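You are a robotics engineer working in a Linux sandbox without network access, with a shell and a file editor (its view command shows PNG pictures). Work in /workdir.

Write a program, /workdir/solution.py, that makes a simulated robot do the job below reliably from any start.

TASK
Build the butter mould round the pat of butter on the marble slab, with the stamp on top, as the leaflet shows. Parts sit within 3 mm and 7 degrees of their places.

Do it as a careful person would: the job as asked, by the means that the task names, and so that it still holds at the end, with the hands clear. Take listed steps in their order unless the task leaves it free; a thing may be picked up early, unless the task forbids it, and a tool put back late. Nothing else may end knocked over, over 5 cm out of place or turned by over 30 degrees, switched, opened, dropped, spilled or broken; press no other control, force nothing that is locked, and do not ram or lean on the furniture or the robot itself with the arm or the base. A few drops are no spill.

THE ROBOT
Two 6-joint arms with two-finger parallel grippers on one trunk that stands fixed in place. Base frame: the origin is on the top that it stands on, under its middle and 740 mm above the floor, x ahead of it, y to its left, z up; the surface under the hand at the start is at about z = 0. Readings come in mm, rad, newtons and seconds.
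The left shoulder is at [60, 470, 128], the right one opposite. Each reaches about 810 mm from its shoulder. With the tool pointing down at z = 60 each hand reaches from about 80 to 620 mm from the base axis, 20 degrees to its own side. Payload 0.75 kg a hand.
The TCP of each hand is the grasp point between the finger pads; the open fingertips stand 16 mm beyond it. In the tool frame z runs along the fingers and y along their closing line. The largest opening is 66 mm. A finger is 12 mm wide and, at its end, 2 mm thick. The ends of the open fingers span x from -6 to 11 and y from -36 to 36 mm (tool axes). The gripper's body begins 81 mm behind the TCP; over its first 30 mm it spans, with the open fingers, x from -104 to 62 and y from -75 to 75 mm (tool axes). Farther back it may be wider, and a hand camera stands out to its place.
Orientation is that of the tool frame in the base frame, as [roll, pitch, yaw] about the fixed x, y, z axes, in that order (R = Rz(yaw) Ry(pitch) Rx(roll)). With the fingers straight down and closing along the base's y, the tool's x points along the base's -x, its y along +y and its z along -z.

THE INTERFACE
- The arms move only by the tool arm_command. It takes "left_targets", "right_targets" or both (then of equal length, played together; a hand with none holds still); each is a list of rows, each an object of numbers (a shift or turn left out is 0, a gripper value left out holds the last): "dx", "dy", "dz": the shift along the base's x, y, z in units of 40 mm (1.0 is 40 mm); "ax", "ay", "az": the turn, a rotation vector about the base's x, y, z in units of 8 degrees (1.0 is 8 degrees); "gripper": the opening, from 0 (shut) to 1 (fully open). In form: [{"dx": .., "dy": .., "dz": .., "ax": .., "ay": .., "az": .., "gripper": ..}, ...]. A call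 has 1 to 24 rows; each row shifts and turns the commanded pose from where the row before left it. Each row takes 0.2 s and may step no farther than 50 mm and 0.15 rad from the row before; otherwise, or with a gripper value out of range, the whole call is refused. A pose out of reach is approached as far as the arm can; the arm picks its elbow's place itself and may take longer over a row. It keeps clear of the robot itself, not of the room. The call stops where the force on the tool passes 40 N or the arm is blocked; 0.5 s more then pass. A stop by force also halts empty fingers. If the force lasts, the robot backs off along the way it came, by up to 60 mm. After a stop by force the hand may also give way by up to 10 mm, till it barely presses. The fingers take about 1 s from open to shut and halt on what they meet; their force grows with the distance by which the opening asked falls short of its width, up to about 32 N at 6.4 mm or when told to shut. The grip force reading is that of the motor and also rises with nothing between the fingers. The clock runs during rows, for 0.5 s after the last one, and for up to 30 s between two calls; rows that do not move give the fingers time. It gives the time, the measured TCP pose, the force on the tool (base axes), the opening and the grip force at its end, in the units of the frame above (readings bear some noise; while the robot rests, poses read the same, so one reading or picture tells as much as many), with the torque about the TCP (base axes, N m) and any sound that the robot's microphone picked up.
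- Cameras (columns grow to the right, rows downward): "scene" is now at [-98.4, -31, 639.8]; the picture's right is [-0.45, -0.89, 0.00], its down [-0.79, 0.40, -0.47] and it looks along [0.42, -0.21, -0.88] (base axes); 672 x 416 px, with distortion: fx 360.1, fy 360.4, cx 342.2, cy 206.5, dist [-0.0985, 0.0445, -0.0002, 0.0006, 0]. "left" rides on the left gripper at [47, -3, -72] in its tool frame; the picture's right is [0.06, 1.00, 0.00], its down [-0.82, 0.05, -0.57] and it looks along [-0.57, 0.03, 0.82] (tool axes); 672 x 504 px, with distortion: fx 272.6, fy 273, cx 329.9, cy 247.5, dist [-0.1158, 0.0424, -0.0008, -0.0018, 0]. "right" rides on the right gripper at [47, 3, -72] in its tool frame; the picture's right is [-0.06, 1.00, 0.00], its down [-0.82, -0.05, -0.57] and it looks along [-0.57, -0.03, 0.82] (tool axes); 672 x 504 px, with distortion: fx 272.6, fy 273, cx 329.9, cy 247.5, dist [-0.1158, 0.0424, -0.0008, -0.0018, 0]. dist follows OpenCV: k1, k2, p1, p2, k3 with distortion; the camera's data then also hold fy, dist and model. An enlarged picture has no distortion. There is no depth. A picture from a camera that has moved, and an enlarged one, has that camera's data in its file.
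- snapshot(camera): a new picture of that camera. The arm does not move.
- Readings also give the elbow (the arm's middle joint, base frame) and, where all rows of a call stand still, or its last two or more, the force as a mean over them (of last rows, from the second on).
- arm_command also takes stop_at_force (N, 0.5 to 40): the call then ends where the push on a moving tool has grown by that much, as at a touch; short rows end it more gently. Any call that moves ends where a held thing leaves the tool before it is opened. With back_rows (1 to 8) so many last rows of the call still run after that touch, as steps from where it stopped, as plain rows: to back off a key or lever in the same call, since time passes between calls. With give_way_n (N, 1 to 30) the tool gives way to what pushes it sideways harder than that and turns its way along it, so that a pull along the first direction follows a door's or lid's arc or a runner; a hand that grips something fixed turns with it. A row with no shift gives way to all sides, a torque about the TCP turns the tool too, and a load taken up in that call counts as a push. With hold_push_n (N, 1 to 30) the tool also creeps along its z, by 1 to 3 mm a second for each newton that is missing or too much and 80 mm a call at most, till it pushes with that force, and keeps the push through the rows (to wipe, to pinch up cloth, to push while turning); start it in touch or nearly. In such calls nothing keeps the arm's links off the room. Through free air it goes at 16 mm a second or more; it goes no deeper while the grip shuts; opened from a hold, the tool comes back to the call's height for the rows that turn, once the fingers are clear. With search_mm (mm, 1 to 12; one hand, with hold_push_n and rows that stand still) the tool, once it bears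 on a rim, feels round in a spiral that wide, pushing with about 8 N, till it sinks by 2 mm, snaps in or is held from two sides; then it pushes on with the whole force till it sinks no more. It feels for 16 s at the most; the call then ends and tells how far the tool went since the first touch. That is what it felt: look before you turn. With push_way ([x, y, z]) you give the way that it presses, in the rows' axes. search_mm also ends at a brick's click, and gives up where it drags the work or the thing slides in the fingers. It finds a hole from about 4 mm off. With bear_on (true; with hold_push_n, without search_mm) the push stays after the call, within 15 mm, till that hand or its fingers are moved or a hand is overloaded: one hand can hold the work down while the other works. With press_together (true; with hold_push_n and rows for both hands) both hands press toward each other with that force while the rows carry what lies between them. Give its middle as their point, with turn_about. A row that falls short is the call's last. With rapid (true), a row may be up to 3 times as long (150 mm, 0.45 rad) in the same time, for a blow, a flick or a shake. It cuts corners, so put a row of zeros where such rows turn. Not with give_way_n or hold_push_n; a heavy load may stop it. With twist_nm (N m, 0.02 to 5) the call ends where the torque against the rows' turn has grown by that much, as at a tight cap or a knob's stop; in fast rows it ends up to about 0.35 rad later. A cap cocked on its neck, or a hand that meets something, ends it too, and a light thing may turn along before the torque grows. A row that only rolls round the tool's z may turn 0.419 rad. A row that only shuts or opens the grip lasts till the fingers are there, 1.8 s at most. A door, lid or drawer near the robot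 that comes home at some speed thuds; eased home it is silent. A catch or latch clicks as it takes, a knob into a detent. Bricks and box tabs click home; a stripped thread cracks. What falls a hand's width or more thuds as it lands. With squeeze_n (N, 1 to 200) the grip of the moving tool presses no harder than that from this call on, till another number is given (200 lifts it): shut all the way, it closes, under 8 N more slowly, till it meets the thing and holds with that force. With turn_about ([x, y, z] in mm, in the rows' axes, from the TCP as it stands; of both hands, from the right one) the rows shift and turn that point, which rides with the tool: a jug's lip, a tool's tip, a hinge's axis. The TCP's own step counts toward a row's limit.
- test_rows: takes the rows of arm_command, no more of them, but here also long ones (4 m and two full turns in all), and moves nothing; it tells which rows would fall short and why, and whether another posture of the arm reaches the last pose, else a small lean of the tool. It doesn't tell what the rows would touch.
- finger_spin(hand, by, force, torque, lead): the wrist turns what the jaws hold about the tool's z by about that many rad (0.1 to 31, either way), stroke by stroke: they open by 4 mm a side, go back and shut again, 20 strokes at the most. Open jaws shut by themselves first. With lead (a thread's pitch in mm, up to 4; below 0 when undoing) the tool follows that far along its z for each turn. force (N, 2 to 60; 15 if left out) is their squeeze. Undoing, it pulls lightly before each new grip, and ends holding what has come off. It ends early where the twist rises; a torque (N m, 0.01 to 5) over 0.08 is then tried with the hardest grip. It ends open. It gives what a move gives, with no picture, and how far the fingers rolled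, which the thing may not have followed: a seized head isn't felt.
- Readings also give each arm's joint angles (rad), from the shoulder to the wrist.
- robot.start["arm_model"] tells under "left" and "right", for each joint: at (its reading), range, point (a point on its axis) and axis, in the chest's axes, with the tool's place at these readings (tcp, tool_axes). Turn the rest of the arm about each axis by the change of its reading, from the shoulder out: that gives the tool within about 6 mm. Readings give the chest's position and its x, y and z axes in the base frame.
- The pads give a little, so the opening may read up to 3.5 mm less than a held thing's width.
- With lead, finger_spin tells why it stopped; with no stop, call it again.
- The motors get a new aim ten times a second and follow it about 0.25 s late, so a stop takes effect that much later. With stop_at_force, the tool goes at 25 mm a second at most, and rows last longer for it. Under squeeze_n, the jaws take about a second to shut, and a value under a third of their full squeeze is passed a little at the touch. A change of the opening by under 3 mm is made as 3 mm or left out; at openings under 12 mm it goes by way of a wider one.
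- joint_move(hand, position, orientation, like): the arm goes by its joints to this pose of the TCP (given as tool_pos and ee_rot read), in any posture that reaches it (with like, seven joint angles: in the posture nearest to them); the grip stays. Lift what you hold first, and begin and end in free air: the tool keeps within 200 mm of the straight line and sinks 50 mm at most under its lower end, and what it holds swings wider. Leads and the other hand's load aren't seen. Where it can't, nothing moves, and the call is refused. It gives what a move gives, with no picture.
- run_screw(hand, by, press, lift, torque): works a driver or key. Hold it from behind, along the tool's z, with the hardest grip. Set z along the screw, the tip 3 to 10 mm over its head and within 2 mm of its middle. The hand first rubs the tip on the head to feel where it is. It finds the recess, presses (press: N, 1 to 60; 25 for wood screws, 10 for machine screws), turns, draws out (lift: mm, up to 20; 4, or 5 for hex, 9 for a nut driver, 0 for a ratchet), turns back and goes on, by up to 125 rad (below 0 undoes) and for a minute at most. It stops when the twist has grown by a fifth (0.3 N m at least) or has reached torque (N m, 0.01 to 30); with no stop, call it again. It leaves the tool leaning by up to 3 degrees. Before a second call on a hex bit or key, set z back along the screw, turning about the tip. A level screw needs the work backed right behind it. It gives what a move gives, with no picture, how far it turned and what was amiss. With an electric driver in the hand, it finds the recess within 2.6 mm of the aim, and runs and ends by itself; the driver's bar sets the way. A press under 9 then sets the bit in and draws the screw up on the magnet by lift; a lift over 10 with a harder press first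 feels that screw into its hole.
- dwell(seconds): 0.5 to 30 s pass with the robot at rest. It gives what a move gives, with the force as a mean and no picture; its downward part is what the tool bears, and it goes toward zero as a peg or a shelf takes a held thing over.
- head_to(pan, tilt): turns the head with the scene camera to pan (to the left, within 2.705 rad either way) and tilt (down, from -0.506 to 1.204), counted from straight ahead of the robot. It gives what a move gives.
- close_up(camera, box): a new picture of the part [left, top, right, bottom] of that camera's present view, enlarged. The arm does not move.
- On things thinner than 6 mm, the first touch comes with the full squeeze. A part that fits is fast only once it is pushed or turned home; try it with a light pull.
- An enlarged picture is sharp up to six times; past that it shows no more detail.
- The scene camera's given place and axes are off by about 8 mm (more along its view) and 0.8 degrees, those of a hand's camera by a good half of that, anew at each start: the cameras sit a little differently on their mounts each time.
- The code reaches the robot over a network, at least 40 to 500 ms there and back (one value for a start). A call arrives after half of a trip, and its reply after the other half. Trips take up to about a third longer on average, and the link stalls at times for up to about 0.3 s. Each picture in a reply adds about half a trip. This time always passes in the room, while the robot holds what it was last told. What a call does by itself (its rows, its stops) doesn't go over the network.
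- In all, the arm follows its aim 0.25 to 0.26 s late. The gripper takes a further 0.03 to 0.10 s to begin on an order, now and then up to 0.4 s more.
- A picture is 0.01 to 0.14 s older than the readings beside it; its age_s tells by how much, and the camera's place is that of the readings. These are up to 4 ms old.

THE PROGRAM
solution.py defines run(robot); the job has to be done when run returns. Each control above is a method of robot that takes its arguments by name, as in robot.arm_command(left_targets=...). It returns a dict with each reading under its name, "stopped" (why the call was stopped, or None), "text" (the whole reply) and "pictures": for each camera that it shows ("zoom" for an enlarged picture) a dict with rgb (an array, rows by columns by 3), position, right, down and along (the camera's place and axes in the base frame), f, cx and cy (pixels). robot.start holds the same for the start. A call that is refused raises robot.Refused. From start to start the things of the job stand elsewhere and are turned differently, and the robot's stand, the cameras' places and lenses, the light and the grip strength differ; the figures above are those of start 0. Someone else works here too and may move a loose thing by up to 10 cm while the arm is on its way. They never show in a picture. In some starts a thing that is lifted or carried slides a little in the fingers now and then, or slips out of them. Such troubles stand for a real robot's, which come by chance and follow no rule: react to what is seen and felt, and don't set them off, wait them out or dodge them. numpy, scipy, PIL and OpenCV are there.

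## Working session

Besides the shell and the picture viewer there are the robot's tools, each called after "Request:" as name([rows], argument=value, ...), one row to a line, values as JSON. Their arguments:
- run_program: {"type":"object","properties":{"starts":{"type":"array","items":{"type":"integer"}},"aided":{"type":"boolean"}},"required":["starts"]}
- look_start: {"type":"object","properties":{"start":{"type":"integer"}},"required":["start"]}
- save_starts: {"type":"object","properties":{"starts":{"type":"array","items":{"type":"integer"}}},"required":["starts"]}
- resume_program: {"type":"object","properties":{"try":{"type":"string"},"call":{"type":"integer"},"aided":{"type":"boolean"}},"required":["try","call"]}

Start 0 reads:
t: 0.0
left_tool_pos: [340.4, 89.5, 216.7]
left_ee_rot: [3.129, -0.011, 3.136]
left_force: [-0.4, 0.2, 0.1]
left_wrist_torque: [0.03, 0.03, 0.02]
left_width: 66.1
left_grip_force: 0.1
left_joint angles: [0.935, 0.428, 0.0, 1.009, 0.003, 1.721, 0.929]
left_elbow: [165.9, 326.0, 376.0]
right_tool_pos: [314.7, -159.5, 240.7]
right_ee_rot: [-3.131, -0.009, -3.137]
right_force: [-0.2, -1.1, 0.6]
right_wrist_torque: [0.01, 0.01, -0.02]
right_width: 66.1
right_grip_force: 0.0
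right_joint angles: [0.883, 0.155, 0.0, 1.33, 0.0, 1.67, 0.878]
right_elbow: [126.9, -388.1, 415.0]
chest position: [-0.1, -0.4, 127.9]
chest axes: [[1.0, 0.0004, 0.0], [-0.0004, 1.0, 0.0], [0.0, 0.0, 1.0]]
head pan, tilt: [-0.466, 1.086]
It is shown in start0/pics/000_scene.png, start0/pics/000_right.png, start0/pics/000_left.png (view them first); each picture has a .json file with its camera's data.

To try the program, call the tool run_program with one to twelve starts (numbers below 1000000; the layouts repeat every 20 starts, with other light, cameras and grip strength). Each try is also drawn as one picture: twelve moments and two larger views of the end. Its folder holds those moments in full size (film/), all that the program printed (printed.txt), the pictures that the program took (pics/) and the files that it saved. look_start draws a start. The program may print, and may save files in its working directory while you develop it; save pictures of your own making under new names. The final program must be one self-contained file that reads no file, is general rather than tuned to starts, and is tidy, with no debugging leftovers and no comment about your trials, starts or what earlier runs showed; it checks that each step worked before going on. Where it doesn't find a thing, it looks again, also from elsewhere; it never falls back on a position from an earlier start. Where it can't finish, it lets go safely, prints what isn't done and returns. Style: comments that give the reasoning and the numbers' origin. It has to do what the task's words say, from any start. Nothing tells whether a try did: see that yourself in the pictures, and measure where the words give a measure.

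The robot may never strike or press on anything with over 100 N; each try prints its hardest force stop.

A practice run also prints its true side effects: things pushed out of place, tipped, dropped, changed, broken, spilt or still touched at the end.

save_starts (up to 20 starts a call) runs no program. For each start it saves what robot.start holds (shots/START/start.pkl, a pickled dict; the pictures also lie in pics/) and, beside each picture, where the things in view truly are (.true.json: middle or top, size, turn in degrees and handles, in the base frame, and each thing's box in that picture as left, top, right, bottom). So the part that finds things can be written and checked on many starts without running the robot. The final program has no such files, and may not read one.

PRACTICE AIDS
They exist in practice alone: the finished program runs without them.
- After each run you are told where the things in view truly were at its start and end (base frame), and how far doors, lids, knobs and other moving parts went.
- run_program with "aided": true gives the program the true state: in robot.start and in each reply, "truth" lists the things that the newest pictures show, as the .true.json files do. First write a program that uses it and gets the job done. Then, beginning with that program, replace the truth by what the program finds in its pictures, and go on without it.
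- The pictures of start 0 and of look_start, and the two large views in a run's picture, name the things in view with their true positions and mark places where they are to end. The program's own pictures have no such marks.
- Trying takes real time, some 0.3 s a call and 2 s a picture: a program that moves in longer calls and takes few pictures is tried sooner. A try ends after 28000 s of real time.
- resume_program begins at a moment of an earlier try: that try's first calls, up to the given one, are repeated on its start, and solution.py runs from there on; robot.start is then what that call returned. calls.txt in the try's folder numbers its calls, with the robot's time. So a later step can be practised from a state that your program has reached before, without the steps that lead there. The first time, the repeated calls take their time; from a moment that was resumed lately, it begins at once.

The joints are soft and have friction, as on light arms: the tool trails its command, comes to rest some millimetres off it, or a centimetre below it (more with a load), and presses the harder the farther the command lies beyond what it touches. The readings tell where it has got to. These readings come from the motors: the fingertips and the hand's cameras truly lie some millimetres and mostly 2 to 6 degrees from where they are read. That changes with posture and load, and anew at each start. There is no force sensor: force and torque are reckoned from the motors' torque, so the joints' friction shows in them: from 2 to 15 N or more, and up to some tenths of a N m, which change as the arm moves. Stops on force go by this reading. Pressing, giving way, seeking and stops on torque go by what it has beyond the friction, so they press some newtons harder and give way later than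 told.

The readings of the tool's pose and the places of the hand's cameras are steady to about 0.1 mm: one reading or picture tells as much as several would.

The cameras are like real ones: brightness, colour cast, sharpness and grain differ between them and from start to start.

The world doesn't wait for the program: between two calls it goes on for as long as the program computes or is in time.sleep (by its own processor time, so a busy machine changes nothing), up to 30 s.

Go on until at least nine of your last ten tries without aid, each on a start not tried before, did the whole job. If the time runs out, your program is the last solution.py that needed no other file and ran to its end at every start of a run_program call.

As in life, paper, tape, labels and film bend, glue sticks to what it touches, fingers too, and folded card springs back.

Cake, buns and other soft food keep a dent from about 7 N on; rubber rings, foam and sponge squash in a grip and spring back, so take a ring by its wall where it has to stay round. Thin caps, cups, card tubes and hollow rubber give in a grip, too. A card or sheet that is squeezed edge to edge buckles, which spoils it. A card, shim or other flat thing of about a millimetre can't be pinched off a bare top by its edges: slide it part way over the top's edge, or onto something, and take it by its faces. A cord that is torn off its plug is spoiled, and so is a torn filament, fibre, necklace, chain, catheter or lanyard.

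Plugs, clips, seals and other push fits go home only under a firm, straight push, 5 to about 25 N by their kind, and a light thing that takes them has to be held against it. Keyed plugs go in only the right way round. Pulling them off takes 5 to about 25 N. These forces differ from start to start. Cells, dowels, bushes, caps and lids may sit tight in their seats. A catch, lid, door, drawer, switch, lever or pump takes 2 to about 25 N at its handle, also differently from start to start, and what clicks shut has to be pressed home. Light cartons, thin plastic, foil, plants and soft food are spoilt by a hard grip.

```bash
cd /workdir; ls -laR . | head -60; cat start0/pics/*.json; nproc; free -g; python3 -c "import cv2, scipy, numpy, sys; print(cv2.__version__, scipy.__version__, numpy.__version__, sys.version)"
```

```text
.:
total 16
drwxr-xr-x  4 agent agent 4096 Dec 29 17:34 .
drwxr-xr-x 22 root  root  4096 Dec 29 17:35 ..
drwxr-xr-x  2 agent agent 4096 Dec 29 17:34 pics
drwxr-xr-x  3 agent agent 4096 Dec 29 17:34 start0

./pics:
total 8
drwxr-xr-x 2 agent agent 4096 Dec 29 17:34 .
drwxr-xr-x 4 agent agent 4096 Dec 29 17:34 ..

./start0:
total 12
drwxr-xr-x 3 agent agent 4096 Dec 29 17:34 .
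drwxr-xr-x 4 agent agent 4096 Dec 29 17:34 ..
drwxr-xr-x 2 agent agent 4096 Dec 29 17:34 pics

./start0/pics:
total 1316
drwxr-xr-x 2 agent agent   4096 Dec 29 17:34 .
drwxr-xr-x 3 agent agent   4096 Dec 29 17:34 ..
-rw-r--r-- 1 agent agent    271 Jan  1  1970 000_left.json
-rw-r--r-- 1 agent agent 378217 Jan  1  1970 000_left.png
-rw-r--r-- 1 agent agent    278 Jan  1  1970 000_right.json
-rw-r--r-- 1 agent agent 479031 Jan  1  1970 000_right.png
-rw-r--r-- 1 agent agent    275 Jan  1  1970 000_scene.json
-rw-r--r-- 1 agent agent 465563 Jan  1  1970 000_scene.png
{"position": [293.5, 86.5, 288.8], "right": [-0.055, 0.9984, 0.0143], "down": [0.8229, 0.0372, 0.567], "along": [0.5655, 0.043, -0.8237], "f": 272.6, "cx": 329.9, "cy": 247.5, "fy": 273.0, "dist": [-0.1158, 0.0424, -0.0008, -0.0018, 0], "model": "radial", "age_s": 0.022}{"position": [268.3, -156.3, 312.9], "right": [0.0549, 0.9984, -0.0097], "down": [0.8219, -0.0397, 0.5681], "along": [0.5669, -0.0391, -0.8229], "f": 272.6, "cx": 329.9, "cy": 247.5, "fy": 273.0, "dist": [-0.1158, 0.0424, -0.0008, -0.0018, 0], "model": "radial", "age_s": 0.035}{"position": [-98.4, -31.0, 639.8], "right": [-0.4487, -0.8937, 0.0], "down": [-0.7906, 0.3969, -0.4663], "along": [0.4168, -0.2092, -0.8846], "f": 360.1, "cx": 342.2, "cy": 206.5, "fy": 360.4, "dist": [-0.0985, 0.0445, -0.0002, 0.0006, 0], "model": "radial", "age_s": 0.033}2
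               total        used        free      shared  buff/cache   available
Mem:               3           0           3           0           0           3
Swap:              0           0           0
4.12.0 1.16.1 2.3.5 3.13.15 (main, Aug  5 2026, 12:25:43) [GCC 15.3.0]
```

View /workdir/start0/pics/000_scene.png

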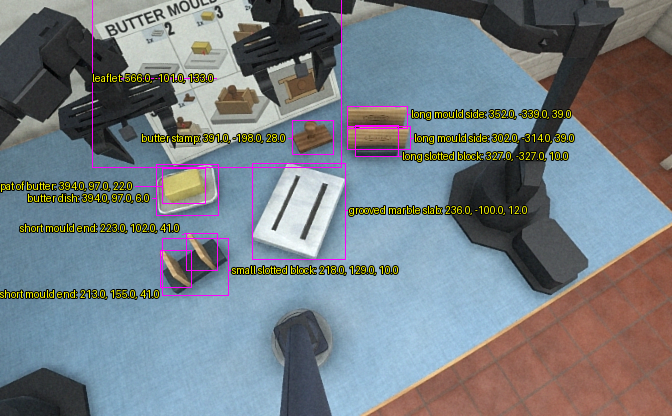

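View /workdir/start0/pics/000_right.png

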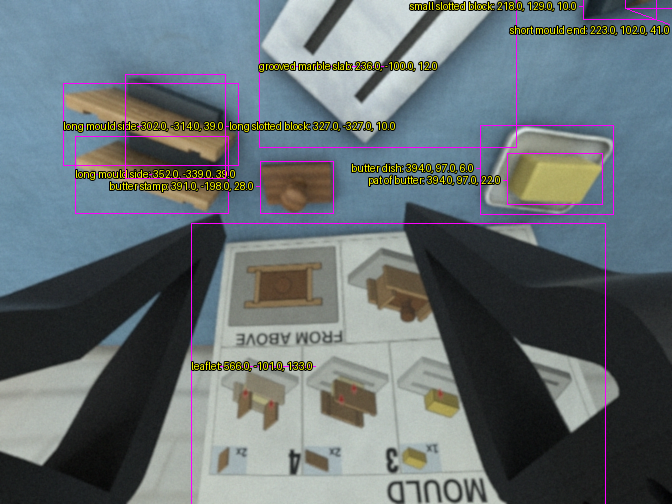

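View /workdir/start0/pics/000_left.png

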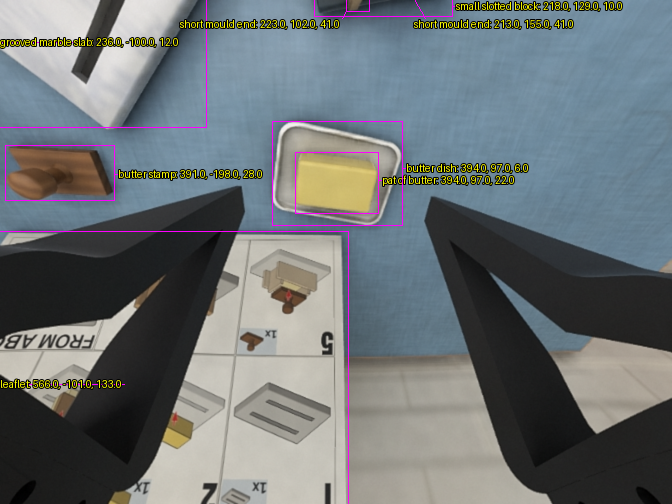

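Request:
save_starts(starts=[0,1,2,3,4,5,6,7,8,9,10,11,12,13,14,15,16,17,18,19])

```text
shots/0: start.pkl, pics/000_scene.true.json, pics/000_right.true.json, pics/000_left.true.json
shots/1: start.pkl, pics/000_scene.true.json, pics/000_right.true.json, pics/000_left.true.json
shots/2: start.pkl, pics/000_scene.true.json, pics/000_right.true.json, pics/000_left.true.json
shots/3: start.pkl, pics/000_scene.true.json, pics/000_right.true.json, pics/000_left.true.json
shots/4: start.pkl, pics/000_scene.true.json, pics/000_right.true.json, pics/000_left.true.json
shots/5: start.pkl, pics/000_scene.true.json, pics/000_right.true.json, pics/000_left.true.json
shots/6: start.pkl, pics/000_scene.true.json, pics/000_right.true.json, pics/000_left.true.json
shots/7: start.pkl, pics/000_scene.true.json, pics/000_right.true.json, pics/000_left.true.json
shots/8: start.pkl, pics/000_scene.true.json, pics/000_right.true.json, pics/000_left.true.json
shots/9: start.pkl, pics/000_scene.true.json, pics/000_right.true.json, pics/000_left.true.json
shots/10: start.pkl, pics/000_scene.true.json, pics/000_right.true.json, pics/000_left.true.json
shots/11: start.pkl, pics/000_scene.true.json, pics/000_right.true.json, pics/000_left.true.json
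shots/12: start.pkl, pics/000_scene.true.json, pics/000_right.true.json, pics/000_left.true.json
shots/13: start.pkl, pics/000_scene.true.json, pics/000_right.true.json, pics/000_left.true.json
shots/14: start.pkl, pics/000_scene.true.json, pics/000_right.true.json, pics/000_left.true.json
shots/15: start.pkl, pics/000_scene.true.json, pics/000_right.true.json, pics/000_left.true.json
shots/16: start.pkl, pics/000_scene.true.json, pics/000_right.true.json, pics/000_left.true.json
shots/17: start.pkl, pics/000_scene.true.json, pics/000_right.true.json, pics/000_left.true.json
shots/18: start.pkl, pics/000_scene.true.json, pics/000_right.true.json, pics/000_left.true.json
shots/19: start.pkl, pics/000_scene.true.json, pics/000_right.true.json, pics/000_left.true.json
```

```bash
cd /workdir; ls -R shots/0; cat shots/0/pics/000_scene.true.json; echo; python3 -c "
import pickle,pprint
d=pickle.load(open('shots/0/start.pkl','rb'))
for k,v in d.items():
    if k=='pictures':
        for c,p in v.items(): print(c,{a:(b if a!='rgb' else b.shape) for a,b in p.items()})
    else: print(k, v)
"
python3 -c "
from PIL import Image
for j in range(4):
    W=Image.new('RGB',(672*2,416*3))
    for i in range(6):
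        s=j*6+i
        if s<20: W.paste(Image.open(f'shots/{s}/pics/000_scene.png'),((i%2)*672,(i//2)*416))
    W.save(f'/tmp/m{j}.png')
"
```

```text
shots/0:
pics
start.pkl

shots/0/pics:
000_left.json
000_left.png
000_left.true.json
000_right.json
000_right.png
000_right.true.json
000_scene.json
000_scene.png
000_scene.true.json
{"time_s": 0.0, "things": [{"name": "grooved marble slab", "centre": [236.0, -100.0, 12.0], "size": [180.0, 130.0, 24.0], "yaw": -46.0, "tilt": 0, "foot_top_z": [0.0, 24.0], "box": [252, 163, 345, 259]}, {"name": "long mould side", "centre": [302.0, -314.0, 39.0], "size": [128.0, 11.0, 62.0], "yaw": -117.0, "tilt": 0, "foot_top_z": [8.0, 70.0], "box": [347, 126, 410, 149]}, {"name": "short mould end", "centre": [213.0, 155.0, 41.0], "size": [8.0, 56.0, 66.0], "yaw": -79.0, "tilt": 0, "foot_top_z": [8.0, 74.0], "box": [160, 250, 191, 287]}, {"name": "long mould side", "centre": [352.0, -339.0, 39.0], "size": [128.0, 11.0, 62.0], "yaw": -117.0, "tilt": 0, "foot_top_z": [8.0, 70.0], "box": [347, 106, 407, 128]}, {"name": "short mould end", "centre": [223.0, 102.0, 41.0], "size": [8.0, 56.0, 66.0], "yaw": -79.0, "tilt": 0, "foot_top_z": [8.0, 74.0], "box": [186, 233, 217, 270]}, {"name": "pat of butter", "centre": [394.0, 97.0, 22.0], "size": [76.0, 45.0, 36.0], "yaw": -96.0, "tilt": 0, "foot_top_z": [4.0, 40.0], "box": [162, 168, 205, 203]}, {"name": "butter stamp", "centre": [391.0, -198.0, 28.0], "size": [80.0, 48.0, 56.0], "yaw": 88.0, "tilt": 0, "foot_top_z": [0.0, 56.0], "box": [292, 120, 333, 154]}, {"name": "butter dish", "centre": [394.0, 97.0, 6.0], "size": [125.0, 95.0, 12.0], "yaw": -100.0, "tilt": 0, "foot_top_z": [0.0, 12.0], "box": [156, 164, 218, 215]}, {"name": "small slotted block", "centre": [218.0, 129.0, 10.0], "size": [110.0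, 50.0, 20.0], "yaw": -79.0, "tilt": 0, "foot_top_z": [0.0, 20.0], "box": [162, 238, 228, 295]}, {"name": "long slotted block", "centre": [327.0, -327.0, 10.0], "size": [90.0, 100.0, 20.0], "yaw": -117.0, "tilt": 0, "foot_top_z": [0.0, 20.0], "box": [355, 125, 398, 156]}, {"name": "leaflet", "centre": [566.0, -101.0, 133.0], "size": [420.0, 193.0, 265.0], "yaw": -89.0, "tilt": 0, "foot_top_z": [0.0, 265.0], "box": [92, -12, 341, 167]}]}
stopped None
text t: 0.0
left_tool_pos: [340.4, 89.5, 216.7]
left_ee_rot: [3.129, -0.011, 3.136]
left_force: [-0.4, 0.2, 0.1]
left_wrist_torque: [0.03, 0.03, 0.02]
left_width: 66.1
left_grip_force: 0.1
left_joint angles: [0.935, 0.428, 0.0, 1.009, 0.003, 1.721, 0.929]
left_elbow: [165.9, 326.0, 376.0]
right_tool_pos: [314.7, -159.5, 240.7]
right_ee_rot: [-3.131, -0.009, -3.137]
right_force: [-0.2, -1.1, 0.6]
right_wrist_torque: [0.01, 0.01, -0.02]
right_width: 66.1
right_grip_force: 0.0
right_joint angles: [0.883, 0.155, 0.0, 1.33, 0.0, 1.67, 0.878]
right_elbow: [126.9, -388.1, 415.0]
chest position: [-0.1, -0.4, 127.9]
chest axes: [[1.0, 0.0004, 0.0], [-0.0004, 1.0, 0.0], [0.0, 0.0, 1.0]]
head pan, tilt: [-0.466, 1.086]
t 0.0
left_tool_pos [340.4, 89.5, 216.7]
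left_ee_rot [3.129, -0.011, 3.136]
left_force [-0.4, 0.2, 0.1]
left_wrist_torque [0.03, 0.03, 0.02]
left_width 66.1
left_grip_force 0.1
left_joint angles [0.935, 0.428, 0.0, 1.009, 0.003, 1.721, 0.929]
left_elbow [165.9, 326.0, 376.0]
right_tool_pos [314.7, -159.5, 240.7]
right_ee_rot [-3.131, -0.009, -3.137]
right_force [-0.2, -1.1, 0.6]
right_wrist_torque [0.01, 0.01, -0.02]
right_width 66.1
right_grip_force 0.0
right_joint angles [0.883, 0.155, 0.0, 1.33, 0.0, 1.67, 0.878]
right_elbow [126.9, -388.1, 415.0]
chest position [-0.1, -0.4, 127.9]
chest axes [[1.0, 0.0004, 0.0], [-0.0004, 1.0, 0.0], [0.0, 0.0, 1.0]]
head pan, tilt [-0.466, 1.086]
scene {'position': array([-98.4, -31. , 639.8]), 'right': array([-0.4487, -0.8937,  0.    ]), 'down': array([-0.7906,  0.3969, -0.4663]), 'along': array([ 0.4168, -0.2092, -0.8846]), 'f': 360.1, 'cx': 342.2, 'cy': 206.5, 'fy': 360.4, 'dist': array([-0.0985,  0.0445, -0.0002,  0.0006,  0.    ]), 'model': 'radial', 'age_s': 0.033, 'rgb': (416, 672, 3)}
right {'position': array([ 268.3, -156.3,  312.9]), 'right': array([ 0.0549,  0.9984, -0.0097]), 'down': array([ 0.8219, -0.0397,  0.5681]), 'along': array([ 0.5669, -0.0391, -0.8229]), 'f': 272.6, 'cx': 329.9, 'cy': 247.5, 'fy': 273.0, 'dist': array([-0.1158,  0.0424, -0.0008, -0.0018,  0.    ]), 'model': 'radial', 'age_s': 0.035, 'rgb': (504, 672, 3)}
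left {'position': array([293.5,  86.5, 288.8]), 'right': array([-0.055 ,  0.9984,  0.0143]), 'down': array([0.8229, 0.0372, 0.567 ]), 'along': array([ 0.5655,  0.043 , -0.8237]), 'f': 272.6, 'cx': 329.9, 'cy': 247.5, 'fy': 273.0, 'dist': array([-0.1158,  0.0424, -0.0008, -0.0018,  0.    ]), 'model': 'radial', 'age_s': 0.022, 'rgb': (504, 672, 3)}
arm_model {'left': {'at': [0.93497, 0.42813, 0.0, 1.00828, 0.00262, 1.72177, 0.92921], 'range': [[-3.05433, 3.05433], [-1.81514, 1.22173], [0.0, 0.0], [0.03491, 3.10669], [-3.05433, 3.05433], [-1.8326, 2.19911], [-3.05433, 3.05433]], 'point': [[60.0, 470.0, -48.0], [60.0, 470.0, 0.0], [60.0, 470.0, 0.0], [166.2, 326.2, 248.2], [283.9, 166.7, 275.0], [342.7, 87.0, 288.4], [341.5, 88.2, 183.7]], 'axis': [[0.0, 0.0, -1.0], [0.8045, 0.5939, 0.0], [0.0, 0.0, 0.0], [0.8045, 0.5939, 0.0], [-0.5885, 0.7973, -0.134], [0.8047, 0.5936, -0.0026], [0.0119, -0.0118, 0.9999]], 'slides': [False, False, False, False, False, False, False], 'tcp': [340.4, 89.4, 88.7], 'tool_axes': [[-0.9999, 0.0053, 0.0112], [0.0054, 0.9999, 0.0117], [-0.0111, 0.0117, -0.9999]]}, 'right': {'at': [0.88331, 0.15603, 0.0, 1.33046, 0.00087, 1.67011, 0.87825], 'range': [[-3.05433, 3.05433], [-1.81514, 1.22173], [0.0, 0.0], [0.03491, 3.10669], [-3.05433, 3.05433], [-1.8326, 2.19911], [-3.05433, 3.05433]], 'point': [[60.0, -470.0, -48.0], [60.0, -470.0, 0.0], [60.0, -470.0, 0.0], [126.9, -388.5, 287.1], [253.4, -234.5, 304.0], [316.6, -157.5, 312.4], [315.6, -158.6, 207.7]], 'axis': [[0.0, 0.0, 1.0], [-0.7729, 0.6346, 0.0], [0.0, 0.0, 0.0], [-0.7729, 0.6346, 0.0], [0.6323, 0.7701, 0.0843], [-0.7729, 0.6345, 0.0009], [-0.0101, -0.011, -0.9999]], 'slides': [False, False, False, False, False, False, False], 'tcp': [314.7, -159.7, 112.7], 'tool_axes': [[-0.9999, -0.0044, 0.0094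], [-0.0045, 0.9999, -0.0109], [-0.0093, -0.011, -0.9999]]}}
```

View /tmp/m0.png

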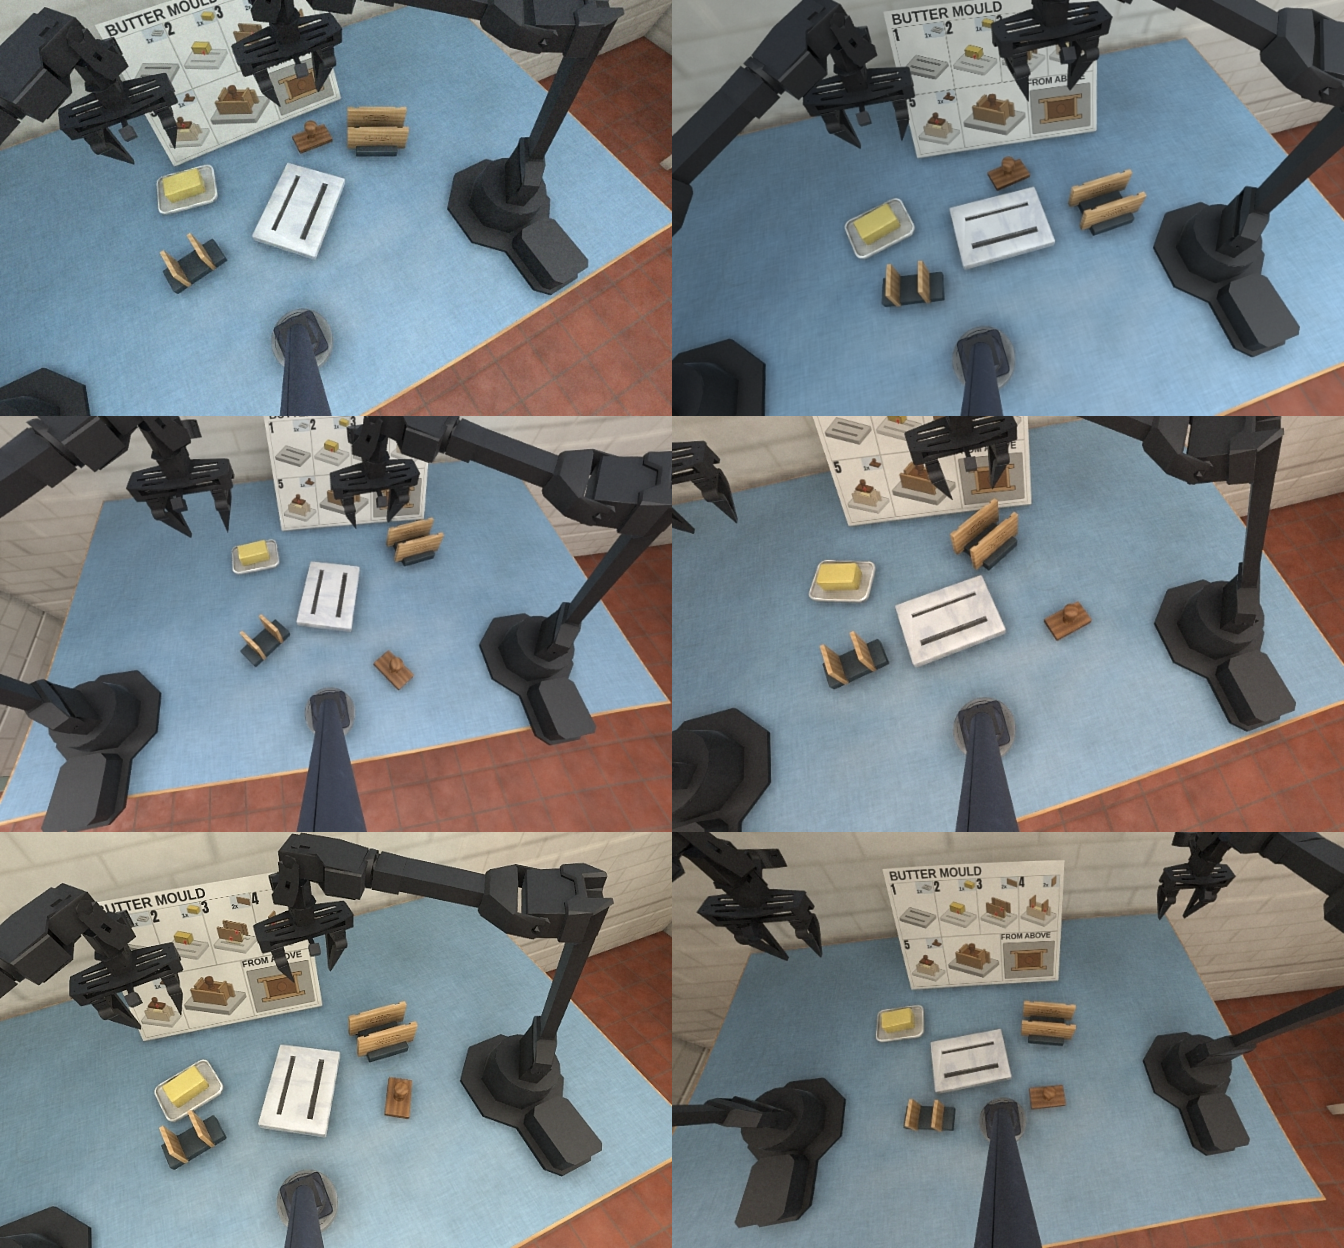

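```bash
cd /workdir; python3 -c "
import json,pickle
for s in range(20):
    T={}
    d=pickle.load(open(f'shots/{s}/start.pkl','rb'))
    print('---',s,d['left_tool_pos'],d['right_tool_pos'],d['pictures']['scene']['position'],d['pictures']['scene']['f'],d['pictures']['left']['f'],d['pictures']['left']['rgb'].shape, d['chest position'])
    th=json.load(open(f'shots/{s}/pics/000_scene.true.json'))['things']
    print('  '+' | '.join(f\"{t['name'].split()[0][:5]}{t['name'].split()[-1][:4]} {int(t['centre'][0])},{int(t['centre'][1])},{int(t['yaw'])}\" for t in th))
    sz={(t['name'],tuple(t['size']),tuple(t['foot_top_z'])) for t in th}
    if s==0: sz0=sz
    print('  ',sz-sz0)
"
```

```text
--- 0 [340.4, 89.5, 216.7] [314.7, -159.5, 240.7] [-98.4 -31.  639.8] 360.1 272.6 (504, 672, 3) [-0.1, -0.4, 127.9]
  groovslab 236,-100,-46 | longside 302,-314,-117 | shortend 213,155,-79 | longside 352,-339,-117 | shortend 223,102,-79 | patbutt 394,97,-96 | buttestam 391,-198,88 | buttedish 394,97,-100 | smallbloc 218,129,-79 | longbloc 327,-327,-117 | leaflleaf 566,-101,-89
   set()
--- 1 [345.8, 67.4, 215.5] [295.0, -194.3, 291.4] [-91.2 -22.3 642.8] 365.6 272.6 (504, 672, 3) [0.2, 0.0, 127.9]
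  groovslab 231,-95,-91 | longside 185,-309,-88 | shortend 161,120,-100 | longside 241,-307,-88 | shortend 152,67,-100 | patbutt 304,139,-72 | buttestam 351,-147,-80 | buttedish 304,139,-76 | smallbloc 157,94,-100 | leaflleaf 530,-184,-96 | longbloc 213,-308,-88
   set()
--- 2 [310.5, 167.5, 265.7] [324.9, -136.9, 217.5] [-93.3 -10.  638.4] 293.7 272.6 (504, 672, 3) [0.1, -0.1, 127.9]
  groovslab 287,-39,163 | longside 381,-289,-80 | shortend 167,147,-51 | longside 436,-279,-80 | shortend 201,105,-51 | patbutt 446,146,-82 | buttestam 76,-152,32 | longbloc 408,-284,-80 | smallbloc 184,126,-51 | buttedish 446,146,-86 | leaflleaf 618,-146,-92
   set()
--- 3 [396.1, 332.7, 217.6] [342.9, -81.1, 216.4] [-97.4 -19.3 636.8] 353.2 272.6 (504, 672, 3) [0.1, -0.1, 127.9]
  groovslab 219,13,-84 | longside 354,-116,-59 | shortend 177,226,-79 | longside 402,-87,-59 | shortend 187,173,-79 | patbutt 373,209,-105 | buttestam 155,-205,103 | longbloc 378,-101,-59 | buttedish 373,209,-109 | leaflleaf 585,-35,-98 | smallbloc 182,200,-79
   set()
--- 4 [328.7, 126.7, 217.3] [324.1, -138.4, 217.1] [-90.9 -29.8 645.9] 350.4 272.6 (504, 672, 3) [0.1, 0.2, 127.9]
  groovslab 209,-59,-31 | longside 234,-259,-94 | shortend 177,193,-78 | longside 289,-263,-94 | shortend 188,140,-78 | patbutt 298,159,-71 | buttestam 118,-232,-32 | buttedish 298,159,-75 | longbloc 262,-261,-94 | leaflleaf 524,18,-99 | smallbloc 183,167,-78
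   set()
--- 5 [326.9, 347.1, 260.5] [395.6, -469.7, 203.3] [-94.3  -8.5 637.5] 274.8 272.6 (504, 672, 3) [0.1, -0.0, 128.0]
  groovslab 159,62,-86 | longside 201,-136,-103 | shortend 36,189,-99 | longside 256,-149,-103 | shortend 28,136,-99 | patbutt 291,240,-85 | buttestam 46,-109,-92 | buttedish 291,240,-89 | longbloc 229,-142,-103 | leaflleaf 482,-1,-94 | smallbloc 32,163,-99
   set()
--- 6 [387.2, 290.9, 217.5] [353.0, -26.2, 203.5] [-9.770e+01 -3.000e-01  6.343e+02] 278.0 272.6 (504, 672, 3) [0.0, -0.0, 128.1]
  groovslab 207,-8,-81 | longside 245,-209,-106 | shortend 41,157,-108 | longside 298,-224,-106 | shortend 24,105,-108 | patbutt 248,203,-104 | buttestam 30,-119,176 | leaflleaf 467,-92,-92 | buttedish 248,203,-108 | longbloc 272,-217,-106 | smallbloc 32,131,-108
   set()
--- 7 [318.9, 150.4, 217.7] [332.4, -117.6, 216.9] [-83.5  -2.9 647.4] 345.7 272.6 (504, 672, 3) [-0.2, 0.0, 128.0]
  groovslab 351,-48,-129 | longside 406,-248,-114 | shortend 174,141,-114 | longside 458,-271,-114 | shortend 152,91,-114 | patbutt 432,172,-102 | buttestam 133,-172,35 | buttedish 432,172,-106 | smallbloc 163,116,-114 | longbloc 432,-260,-114 | leaflleaf 630,-131,-91
   set()
--- 8 [276.8, 81.3, 271.7] [325.0, -138.3, 253.8] [-89.2  -8.  641.8] 318.7 272.6 (504, 672, 3) [-0.1, 0.3, 128.2]
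  groovslab 394,-74,91 | longside 316,-277,-126 | shortend 281,123,-106 | longside 361,-311,-126 | shortend 266,71,-106 | patbutt 418,133,-93 | buttestam 149,-176,47 | smallbloc 274,97,-106 | longbloc 338,-294,-126 | buttedish 418,133,-97 | leaflleaf 592,-12,-92
   set()
--- 9 [320.5, 147.2, 217.8] [330.5, -122.1, 256.5] [-88.1 -39.2 653.6] 301.5 272.6 (504, 672, 3) [0.1, 0.0, 128.1]
  groovslab 332,-47,-20 | longside 345,-236,-84 | shortend 300,178,-103 | longside 401,-230,-84 | shortend 288,125,-103 | patbutt 444,134,-85 | buttestam 89,-240,-20 | smallbloc 294,152,-103 | buttedish 444,134,-89 | longbloc 373,-233,-84 | leaflleaf 638,9,-85
   set()
--- 10 [341.0, 87.4, 216.8] [310.3, -167.4, 247.5] [-84.1 -18.4 649. ] 336.2 272.6 (504, 672, 3) [-0.0, 0.2, 128.0]
  groovslab 361,-53,47 | longside 320,-250,-112 | shortend 176,78,-75 | longside 372,-271,-112 | shortend 191,26,-75 | patbutt 417,146,-84 | buttestam 134,-177,-1 | buttedish 417,146,-88 | longbloc 346,-260,-112 | smallbloc 183,52,-75 | leaflleaf 608,-131,-88
   set()
--- 11 [310.5, 168.8, 274.4] [272.1, -95.6, 278.1] [-91.    2.4 639.9] 300.4 272.6 (504, 672, 3) [-0.1, -0.2, 128.0]
  groovslab 235,-19,-23 | longside 302,-229,-73 | shortend 216,201,-75 | longside 356,-213,-73 | shortend 230,149,-75 | patbutt 380,194,-61 | buttestam 119,-184,48 | smallbloc 223,175,-75 | buttedish 380,194,-65 | longbloc 329,-221,-73 | leaflleaf 581,-85,-91
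   set()
--- 12 [300.1, 187.0, 245.4] [348.7, -54.9, 216.2] [-89.1 -17.4 643.6] 363.8 272.6 (504, 672, 3) [0.0, -0.0, 128.1]
  groovslab 228,13,99 | longside 294,-231,-105 | shortend 242,246,-111 | longside 348,-246,-105 | shortend 222,196,-111 | patbutt 415,200,-98 | buttestam 169,-293,167 | leaflleaf 515,-111,-94 | smallbloc 232,221,-111 | buttedish 415,200,-102 | longbloc 321,-239,-105
   set()
--- 13 [292.9, 198.4, 272.8] [326.5, -132.7, 216.3] [-90.8   4.3 640.2] 368.7 272.6 (504, 672, 3) [-0.0, -0.1, 128.0]
  groovslab 224,-8,-102 | longside 314,-190,-94 | shortend 221,196,-82 | longside 370,-194,-94 | shortend 229,142,-82 | patbutt 337,185,-86 | buttestam 197,-209,103 | longbloc 342,-192,-94 | leaflleaf 513,4,-92 | smallbloc 225,169,-82 | buttedish 337,185,-90
   set()
--- 14 [326.3, 134.0, 248.7] [312.2, -164.8, 277.6] [-103.9  -25.6  633.8] 310.3 272.6 (504, 672, 3) [-0.1, -0.1, 128.1]
  groovslab 242,-50,125 | longside 248,-279,-96 | shortend 241,169,-71 | longside 304,-285,-96 | shortend 259,118,-71 | patbutt 369,184,-91 | buttestam 151,-238,108 | smallbloc 250,144,-71 | buttedish 369,184,-95 | longbloc 276,-282,-96 | leaflleaf 555,-173,-88
   set()
--- 15 [331.6, 119.3, 216.2] [311.7, -166.3, 267.0] [-89.   -6.9 641.9] 310.6 272.6 (504, 672, 3) [0.0, -0.1, 128.1]
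  groovslab 276,-65,-88 | longside 351,-301,-67 | shortend 261,133,-109 | longside 402,-279,-67 | shortend 243,81,-109 | patbutt 413,182,-65 | buttestam 137,-189,-24 | smallbloc 252,107,-109 | buttedish 413,182,-69 | longbloc 376,-290,-67 | leaflleaf 612,-139,-96
   set()
--- 16 [355.4, 218.7, 218.2] [287.4, -28.2, 244.0] [-83.7   9.6 647.7] 331.5 272.6 (504, 672, 3) [0.1, 0.1, 127.9]
  groovslab 338,52,-100 | longside 372,-147,-88 | shortend 162,174,-68 | longside 428,-145,-88 | shortend 182,124,-68 | patbutt 389,256,-88 | buttestam 154,-111,90 | buttedish 389,256,-92 | longbloc 400,-146,-88 | smallbloc 172,149,-68 | leaflleaf 590,11,-94
   set()
--- 17 [363.6, 204.8, 217.7] [320.8, -145.8, 217.4] [-101.   -11.2  632.7] 303.3 272.6 (504, 672, 3) [-0.2, -0.1, 128.0]
  groovslab 261,-57,-76 | longside 355,-278,-88 | shortend 236,189,-124 | longside 411,-276,-88 | shortend 206,144,-124 | patbutt 392,168,-94 | buttestam 87,-204,-13 | buttedish 392,168,-98 | longbloc 383,-277,-88 | smallbloc 221,167,-124 | leaflleaf 577,-94,-86
   set()
--- 18 [356.0, 405.4, 325.5] [395.7, -470.4, 203.4] [-94.3  22.3 640.2] 341.7 272.6 (504, 672, 3) [0.2, 0.0, 128.3]
  groovslab 162,50,-93 | longside 163,-142,-112 | shortend 51,283,-64 | longside 215,-162,-112 | shortend 74,234,-64 | patbutt 252,226,-88 | buttestam 296,52,-47 | buttedish 252,226,-92 | longbloc 189,-152,-112
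   set()
--- 19 [387.9, 442.8, 240.8] [395.6, -470.1, 203.4] [-83.6   8.7 647.6] 285.2 272.6 (504, 672, 3) [0.1, -0.0, 128.1]
  groovslab 183,43,-108 | longside 225,-161,-90 | shortend 94,270,-59 | longside 281,-161,-90 | shortend 121,224,-59 | patbutt 373,176,-91 | buttestam 98,-237,121 | buttedish 373,176,-95 | longbloc 253,-161,-90 | smallbloc 107,247,-59 | leaflleaf 546,88,-92
   set()
```

View /tmp/m1.png

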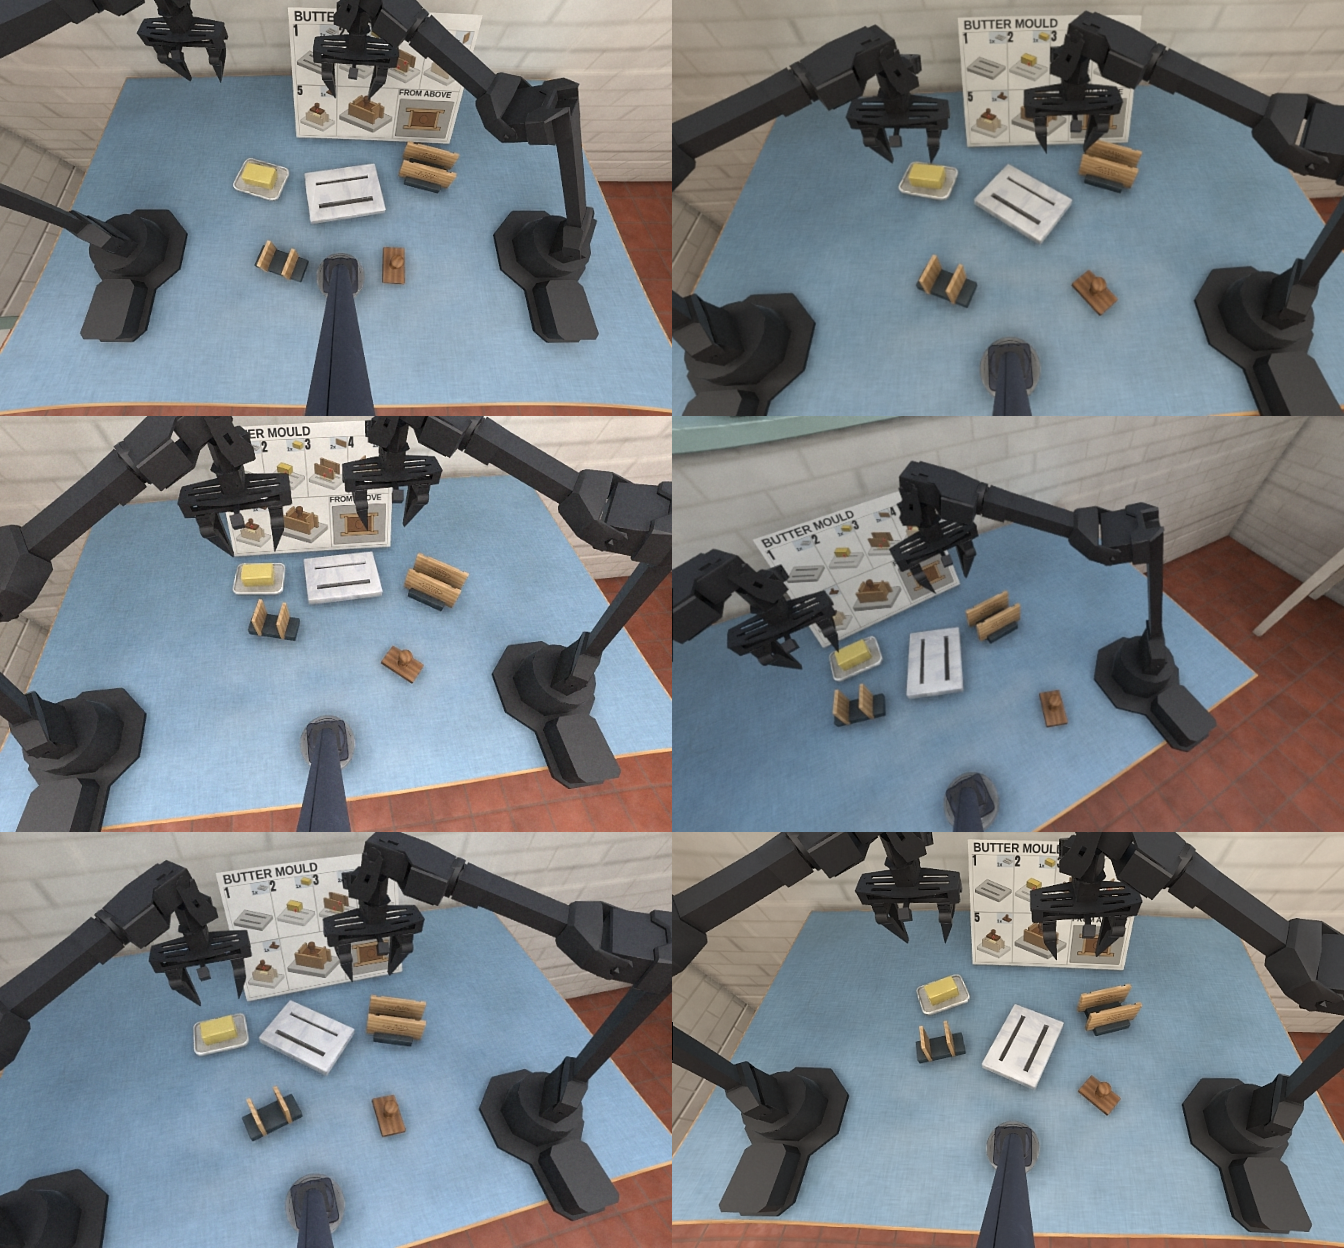

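Request:
look_start(start=5)

```text
t: 0.0
left_tool_pos: [326.9, 347.1, 260.5]
left_ee_rot: [3.136, -0.012, 3.14]
left_force: [0.2, 0.7, 0.4]
left_wrist_torque: [0.04, 0.02, 0.0]
left_width: 65.9
left_grip_force: 0.1
left_joint angles: [0.431, -0.204, 0.0, 1.688, 0.002, 1.672, 0.429]
left_elbow: [58.0, 471.0, 434.0]
right_tool_pos: [395.6, -469.7, 203.3]
right_ee_rot: [-3.14, -0.014, 3.141]
right_force: [-0.1, -0.1, -0.3]
right_wrist_torque: [-0.01, 0.02, -0.02]
right_width: 65.9
right_grip_force: 0.0
right_joint angles: [0.002, -0.066, 0.0, 1.731, -0.002, 1.491, 0.002]
right_elbow: [99.9, -470.1, 431.1]
chest position: [0.1, -0.0, 128.0]
chest axes: [[1.0, 0.0, 0.0], [0.0, 1.0, 0.0], [0.0, 0.0, 1.0]]
head pan, tilt: [-0.129, 1.121]
pictures: runs/002_start5/pics/000_scene.png, runs/002_start5/pics/000_right.png, runs/002_start5/pics/000_left.png
```

View /workdir/runs/002_start5/pics/000_scene.png

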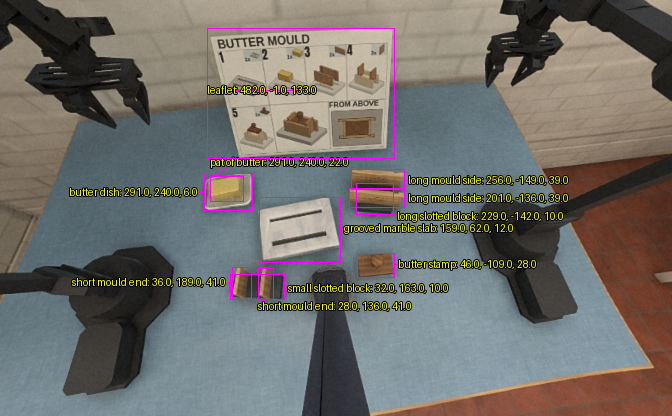

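```bash
cd /workdir; cat > solution.py <<'E'
import numpy as np, pickle
def run(robot):
    out=[]
    for box in ([205,25,400,160],[215,45,305,100],[300,40,395,100],[225,98,335,155],[310,95,400,155],[250,190,350,265],[340,160,415,220],[220,255,295,305],[345,245,405,285],[195,165,265,215]):
        r=robot.close_up(camera="scene",box=box)
        print(r['text']); print({k:(v if k!='rgb' else v.shape) for k,v in r['pictures']['zoom'].items()})
        out.append(r)
    print([m for m in dir(robot) if not m.startswith('_')])
    print(robot.start.keys()); print(robot.start.get('truth'))
E
```

```text
(no output)
```

Request:
run_program(starts=[5], aided=true)

```text
start 5: the program ran to its end; ended at 4 s after 10 calls; force stops 0; side effects: none; picture: runs/003_start5/film.png
truly, at the start (base frame, mm): grooved marble slab middle [159.0, 62.0, 12.0], turned -86.0 degrees; long mould side middle [201.0, -136.0, 39.0], turned -103.0 degrees; short mould end middle [36.0, 189.0, 41.0], turned -99.0 degrees; long mould side middle [256.0, -149.0, 39.0], turned -103.0 degrees; short mould end middle [28.0, 136.0, 41.0], turned -99.0 degrees; pat of butter middle [291.0, 240.0, 22.0], turned -85.0 degrees; butter stamp middle [46.0, -109.0, 28.0], turned -92.0 degrees; butter dish middle [291.0, 240.0, 6.0], turned -89.0 degrees; long slotted block middle [229.0, -142.0, 10.0], turned -103.0 degrees; leaflet middle [482.0, -1.0, 133.0], turned -94.0 degrees; small slotted block middle [32.0, 163.0, 10.0], turned -99.0 degrees
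truly, at the end (base frame, mm): grooved marble slab middle [159.0, 62.0, 12.0], turned -86.0 degrees; long mould side middle [201.0, -136.0, 39.0], turned -103.0 degrees; short mould end middle [36.0, 189.0, 41.0], turned -99.0 degrees; long mould side middle [256.0, -149.0, 39.0], turned -103.0 degrees; short mould end middle [28.0, 136.0, 41.0], turned -99.0 degrees; pat of butter middle [291.0, 240.0, 22.0], turned -85.0 degrees; butter stamp middle [46.0, -109.0, 28.0], turned -92.0 degrees; butter dish middle [291.0, 240.0, 6.0], turned -89.0 degrees; long slotted block middle [229.0, -142.0, 10.0], turned -103.0 degrees; leaflet middle [482.0, -1.0, 133.0], turned -94.0 degrees; small slotted block middle [32.0, 163.0, 10.0], turned -99.0 degrees
.5, 637.5]), 'right': array([-0.1294, -0.9916,  0.    ]), 'down': array([-0.8926,  0.1165, -0.4356]), 'along': array([ 0.432 , -0.0564, -0.9001]), 'f': 2801.6, 'cx': -2.6, 'cy': -393.3, 'age_s': 0.033, 'rgb': (416, 672, 3)}
8.10 times; it has an f, cx and cy of its own
{'position': array([-94.3,  -8.5, 637.5]), 'right': array([-0.1294, -0.9916,  0.    ]), 'down': array([-0.8926,  0.1165, -0.4356]), 'along': array([ 0.432 , -0.0564, -0.9001]), 'f': 2225.4, 'cx': 1264.6, 'cy': 344.9, 'age_s': 0.023, 'rgb': (416, 672, 3)}
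['Refused', 'start']
dict_keys(['stopped', 'text', 't', 'left_tool_pos', 'left_ee_rot', 'left_force', 'left_wrist_torque', 'left_width', 'left_grip_force', 'left_joint angles', 'left_elbow', 'right_tool_pos', 'right_ee_rot', 'right_force', 'right_wrist_torque', 'right_width', 'right_grip_force', 'right_joint angles', 'right_elbow', 'chest position', 'chest axes', 'head pan, tilt', 'truth', 'pictures', 'arm_model'])
[{'name': 'grooved marble slab', 'centre': [159.0, 62.0, 12.0], 'size': [180.0, 130.0, 24.0], 'yaw': -86.0, 'tilt': 0, 'foot_top_z': [0.0, 24.0]}, {'name': 'long mould side', 'centre': [201.0, -136.0, 39.0], 'size': [128.0, 11.0, 62.0], 'yaw': -103.0, 'tilt': 0, 'foot_top_z': [8.0, 70.0]}, {'name': 'short mould end', 'centre': [36.0, 189.0, 41.0], 'size': [8.0, 56.0, 66.0], 'yaw': -99.0, 'tilt': 0, 'foot_top_z': [8.0, 74.0]}, {'name': 'long mould side', 'centre': [256.0, -149.0, 39.0], 'size': [128.0, 11.0, 62.0], 'yaw': -103.0, 'tilt': 0, 'foot_top_z': [8.0, 70.0]}, {'name': 'short mould end', 'centre': [28.0, 136.0, 41.0], 'size': [8.0, 56.0, 66.0], 'yaw': -99.0, 'tilt': 0, 'foot_top_z': [8.0, 74.0]}, {'name': 'pat of butter', 'centre': [291.0, 240.0, 22.0], 'size': [76.0, 45.0, 36.0], 'yaw': -85.0, 'tilt': 0, 'foot_top_z': [4.0, 40.0]}, {'name': 'butter stamp', 'centre': [46.0, -109.0, 28.0], 'size': [80.0, 48.0, 56.0], 'yaw': -92.0, 'tilt': 0, 'foot_top_z': [0.0, 56.0]}, {'name': 'butter dish', 'centre': [291.0, 240.0, 6.0], 'size': [125.0, 95.0, 12.0], 'yaw': -89.0, 'tilt': 0, 'foot_top_z': [0.0, 12.0]}, {'name': 'long slotted block', 'centre': [229.0, -142.0, 10.0], 'size': [90.0, 100.0, 20.0], 'yaw': -103.0, 'tilt': 0, 'foot_top_z': [0.0, 20.0]}, {'name': 'leaflet', 'centre': [482.0, -1.0, 133.0], 'size': [420.0, 193.0, 265.0], 'yaw': -94.0, 'tilt': 0,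 'foot_top_z': [0.0, 265.0]}, {'name': 'small slotted block', 'centre': [32.0, 163.0, 10.0], 'size': [110.0, 50.0, 20.0], 'yaw': -99.0, 'tilt': 0, 'foot_top_z': [0.0, 20.0]}]
```

```bash
cd /workdir; ls -R runs/003_start5; cat runs/003_start5/calls.txt; python3 -c "
from PIL import Image
import glob
f=sorted(glob.glob('runs/003_start5/pics/*zoom*.png'))
print(f)
for j,idx in enumerate([(1,2,3,4),(5,6,7,8,9,0)]):
    W=Image.new('RGB',(672*2,416*(len(idx)//2)))
    for i,s in enumerate(idx):
        W.paste(Image.open(f[s]),((i%2)*672,(i//2)*416))
    W.save(f'/tmp/m{j}.png')
"
```

```text
runs/003_start5:
calls.txt
film
film.png
pics
printed.txt
solution.py

runs/003_start5/film:
00_0s.png
01_0s.png
02_0s.png
03_0s.png
04_0s.png
05_0s.png
06_4s.png
07_4s.png
08_4s.png
09_4s.png
10_4s.png
11_4s.png

runs/003_start5/pics:
000_left.json
000_left.png
000_right.json
000_right.png
000_scene.json
000_scene.png
001_zoom.json
001_zoom.png
002_zoom.json
002_zoom.png
003_zoom.json
003_zoom.png
004_zoom.json
004_zoom.png
005_zoom.json
005_zoom.png
006_zoom.json
006_zoom.png
007_zoom.json
007_zoom.png
008_zoom.json
008_zoom.png
009_zoom.json
009_zoom.png
010_zoom.json
010_zoom.png
1 0.2 s close_up
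2 0.6 s close_up
3 0.9 s close_up
4 1.3 s close_up
5 1.7 s close_up
6 2.1 s close_up
7 2.5 s close_up
8 2.9 s close_up
9 3.2 s close_up
10 3.6 s close_up
['runs/003_start5/pics/001_zoom.png', 'runs/003_start5/pics/002_zoom.png', 'runs/003_start5/pics/003_zoom.png', 'runs/003_start5/pics/004_zoom.png', 'runs/003_start5/pics/005_zoom.png', 'runs/003_start5/pics/006_zoom.png', 'runs/003_start5/pics/007_zoom.png', 'runs/003_start5/pics/008_zoom.png', 'runs/003_start5/pics/009_zoom.png', 'runs/003_start5/pics/010_zoom.png']
```

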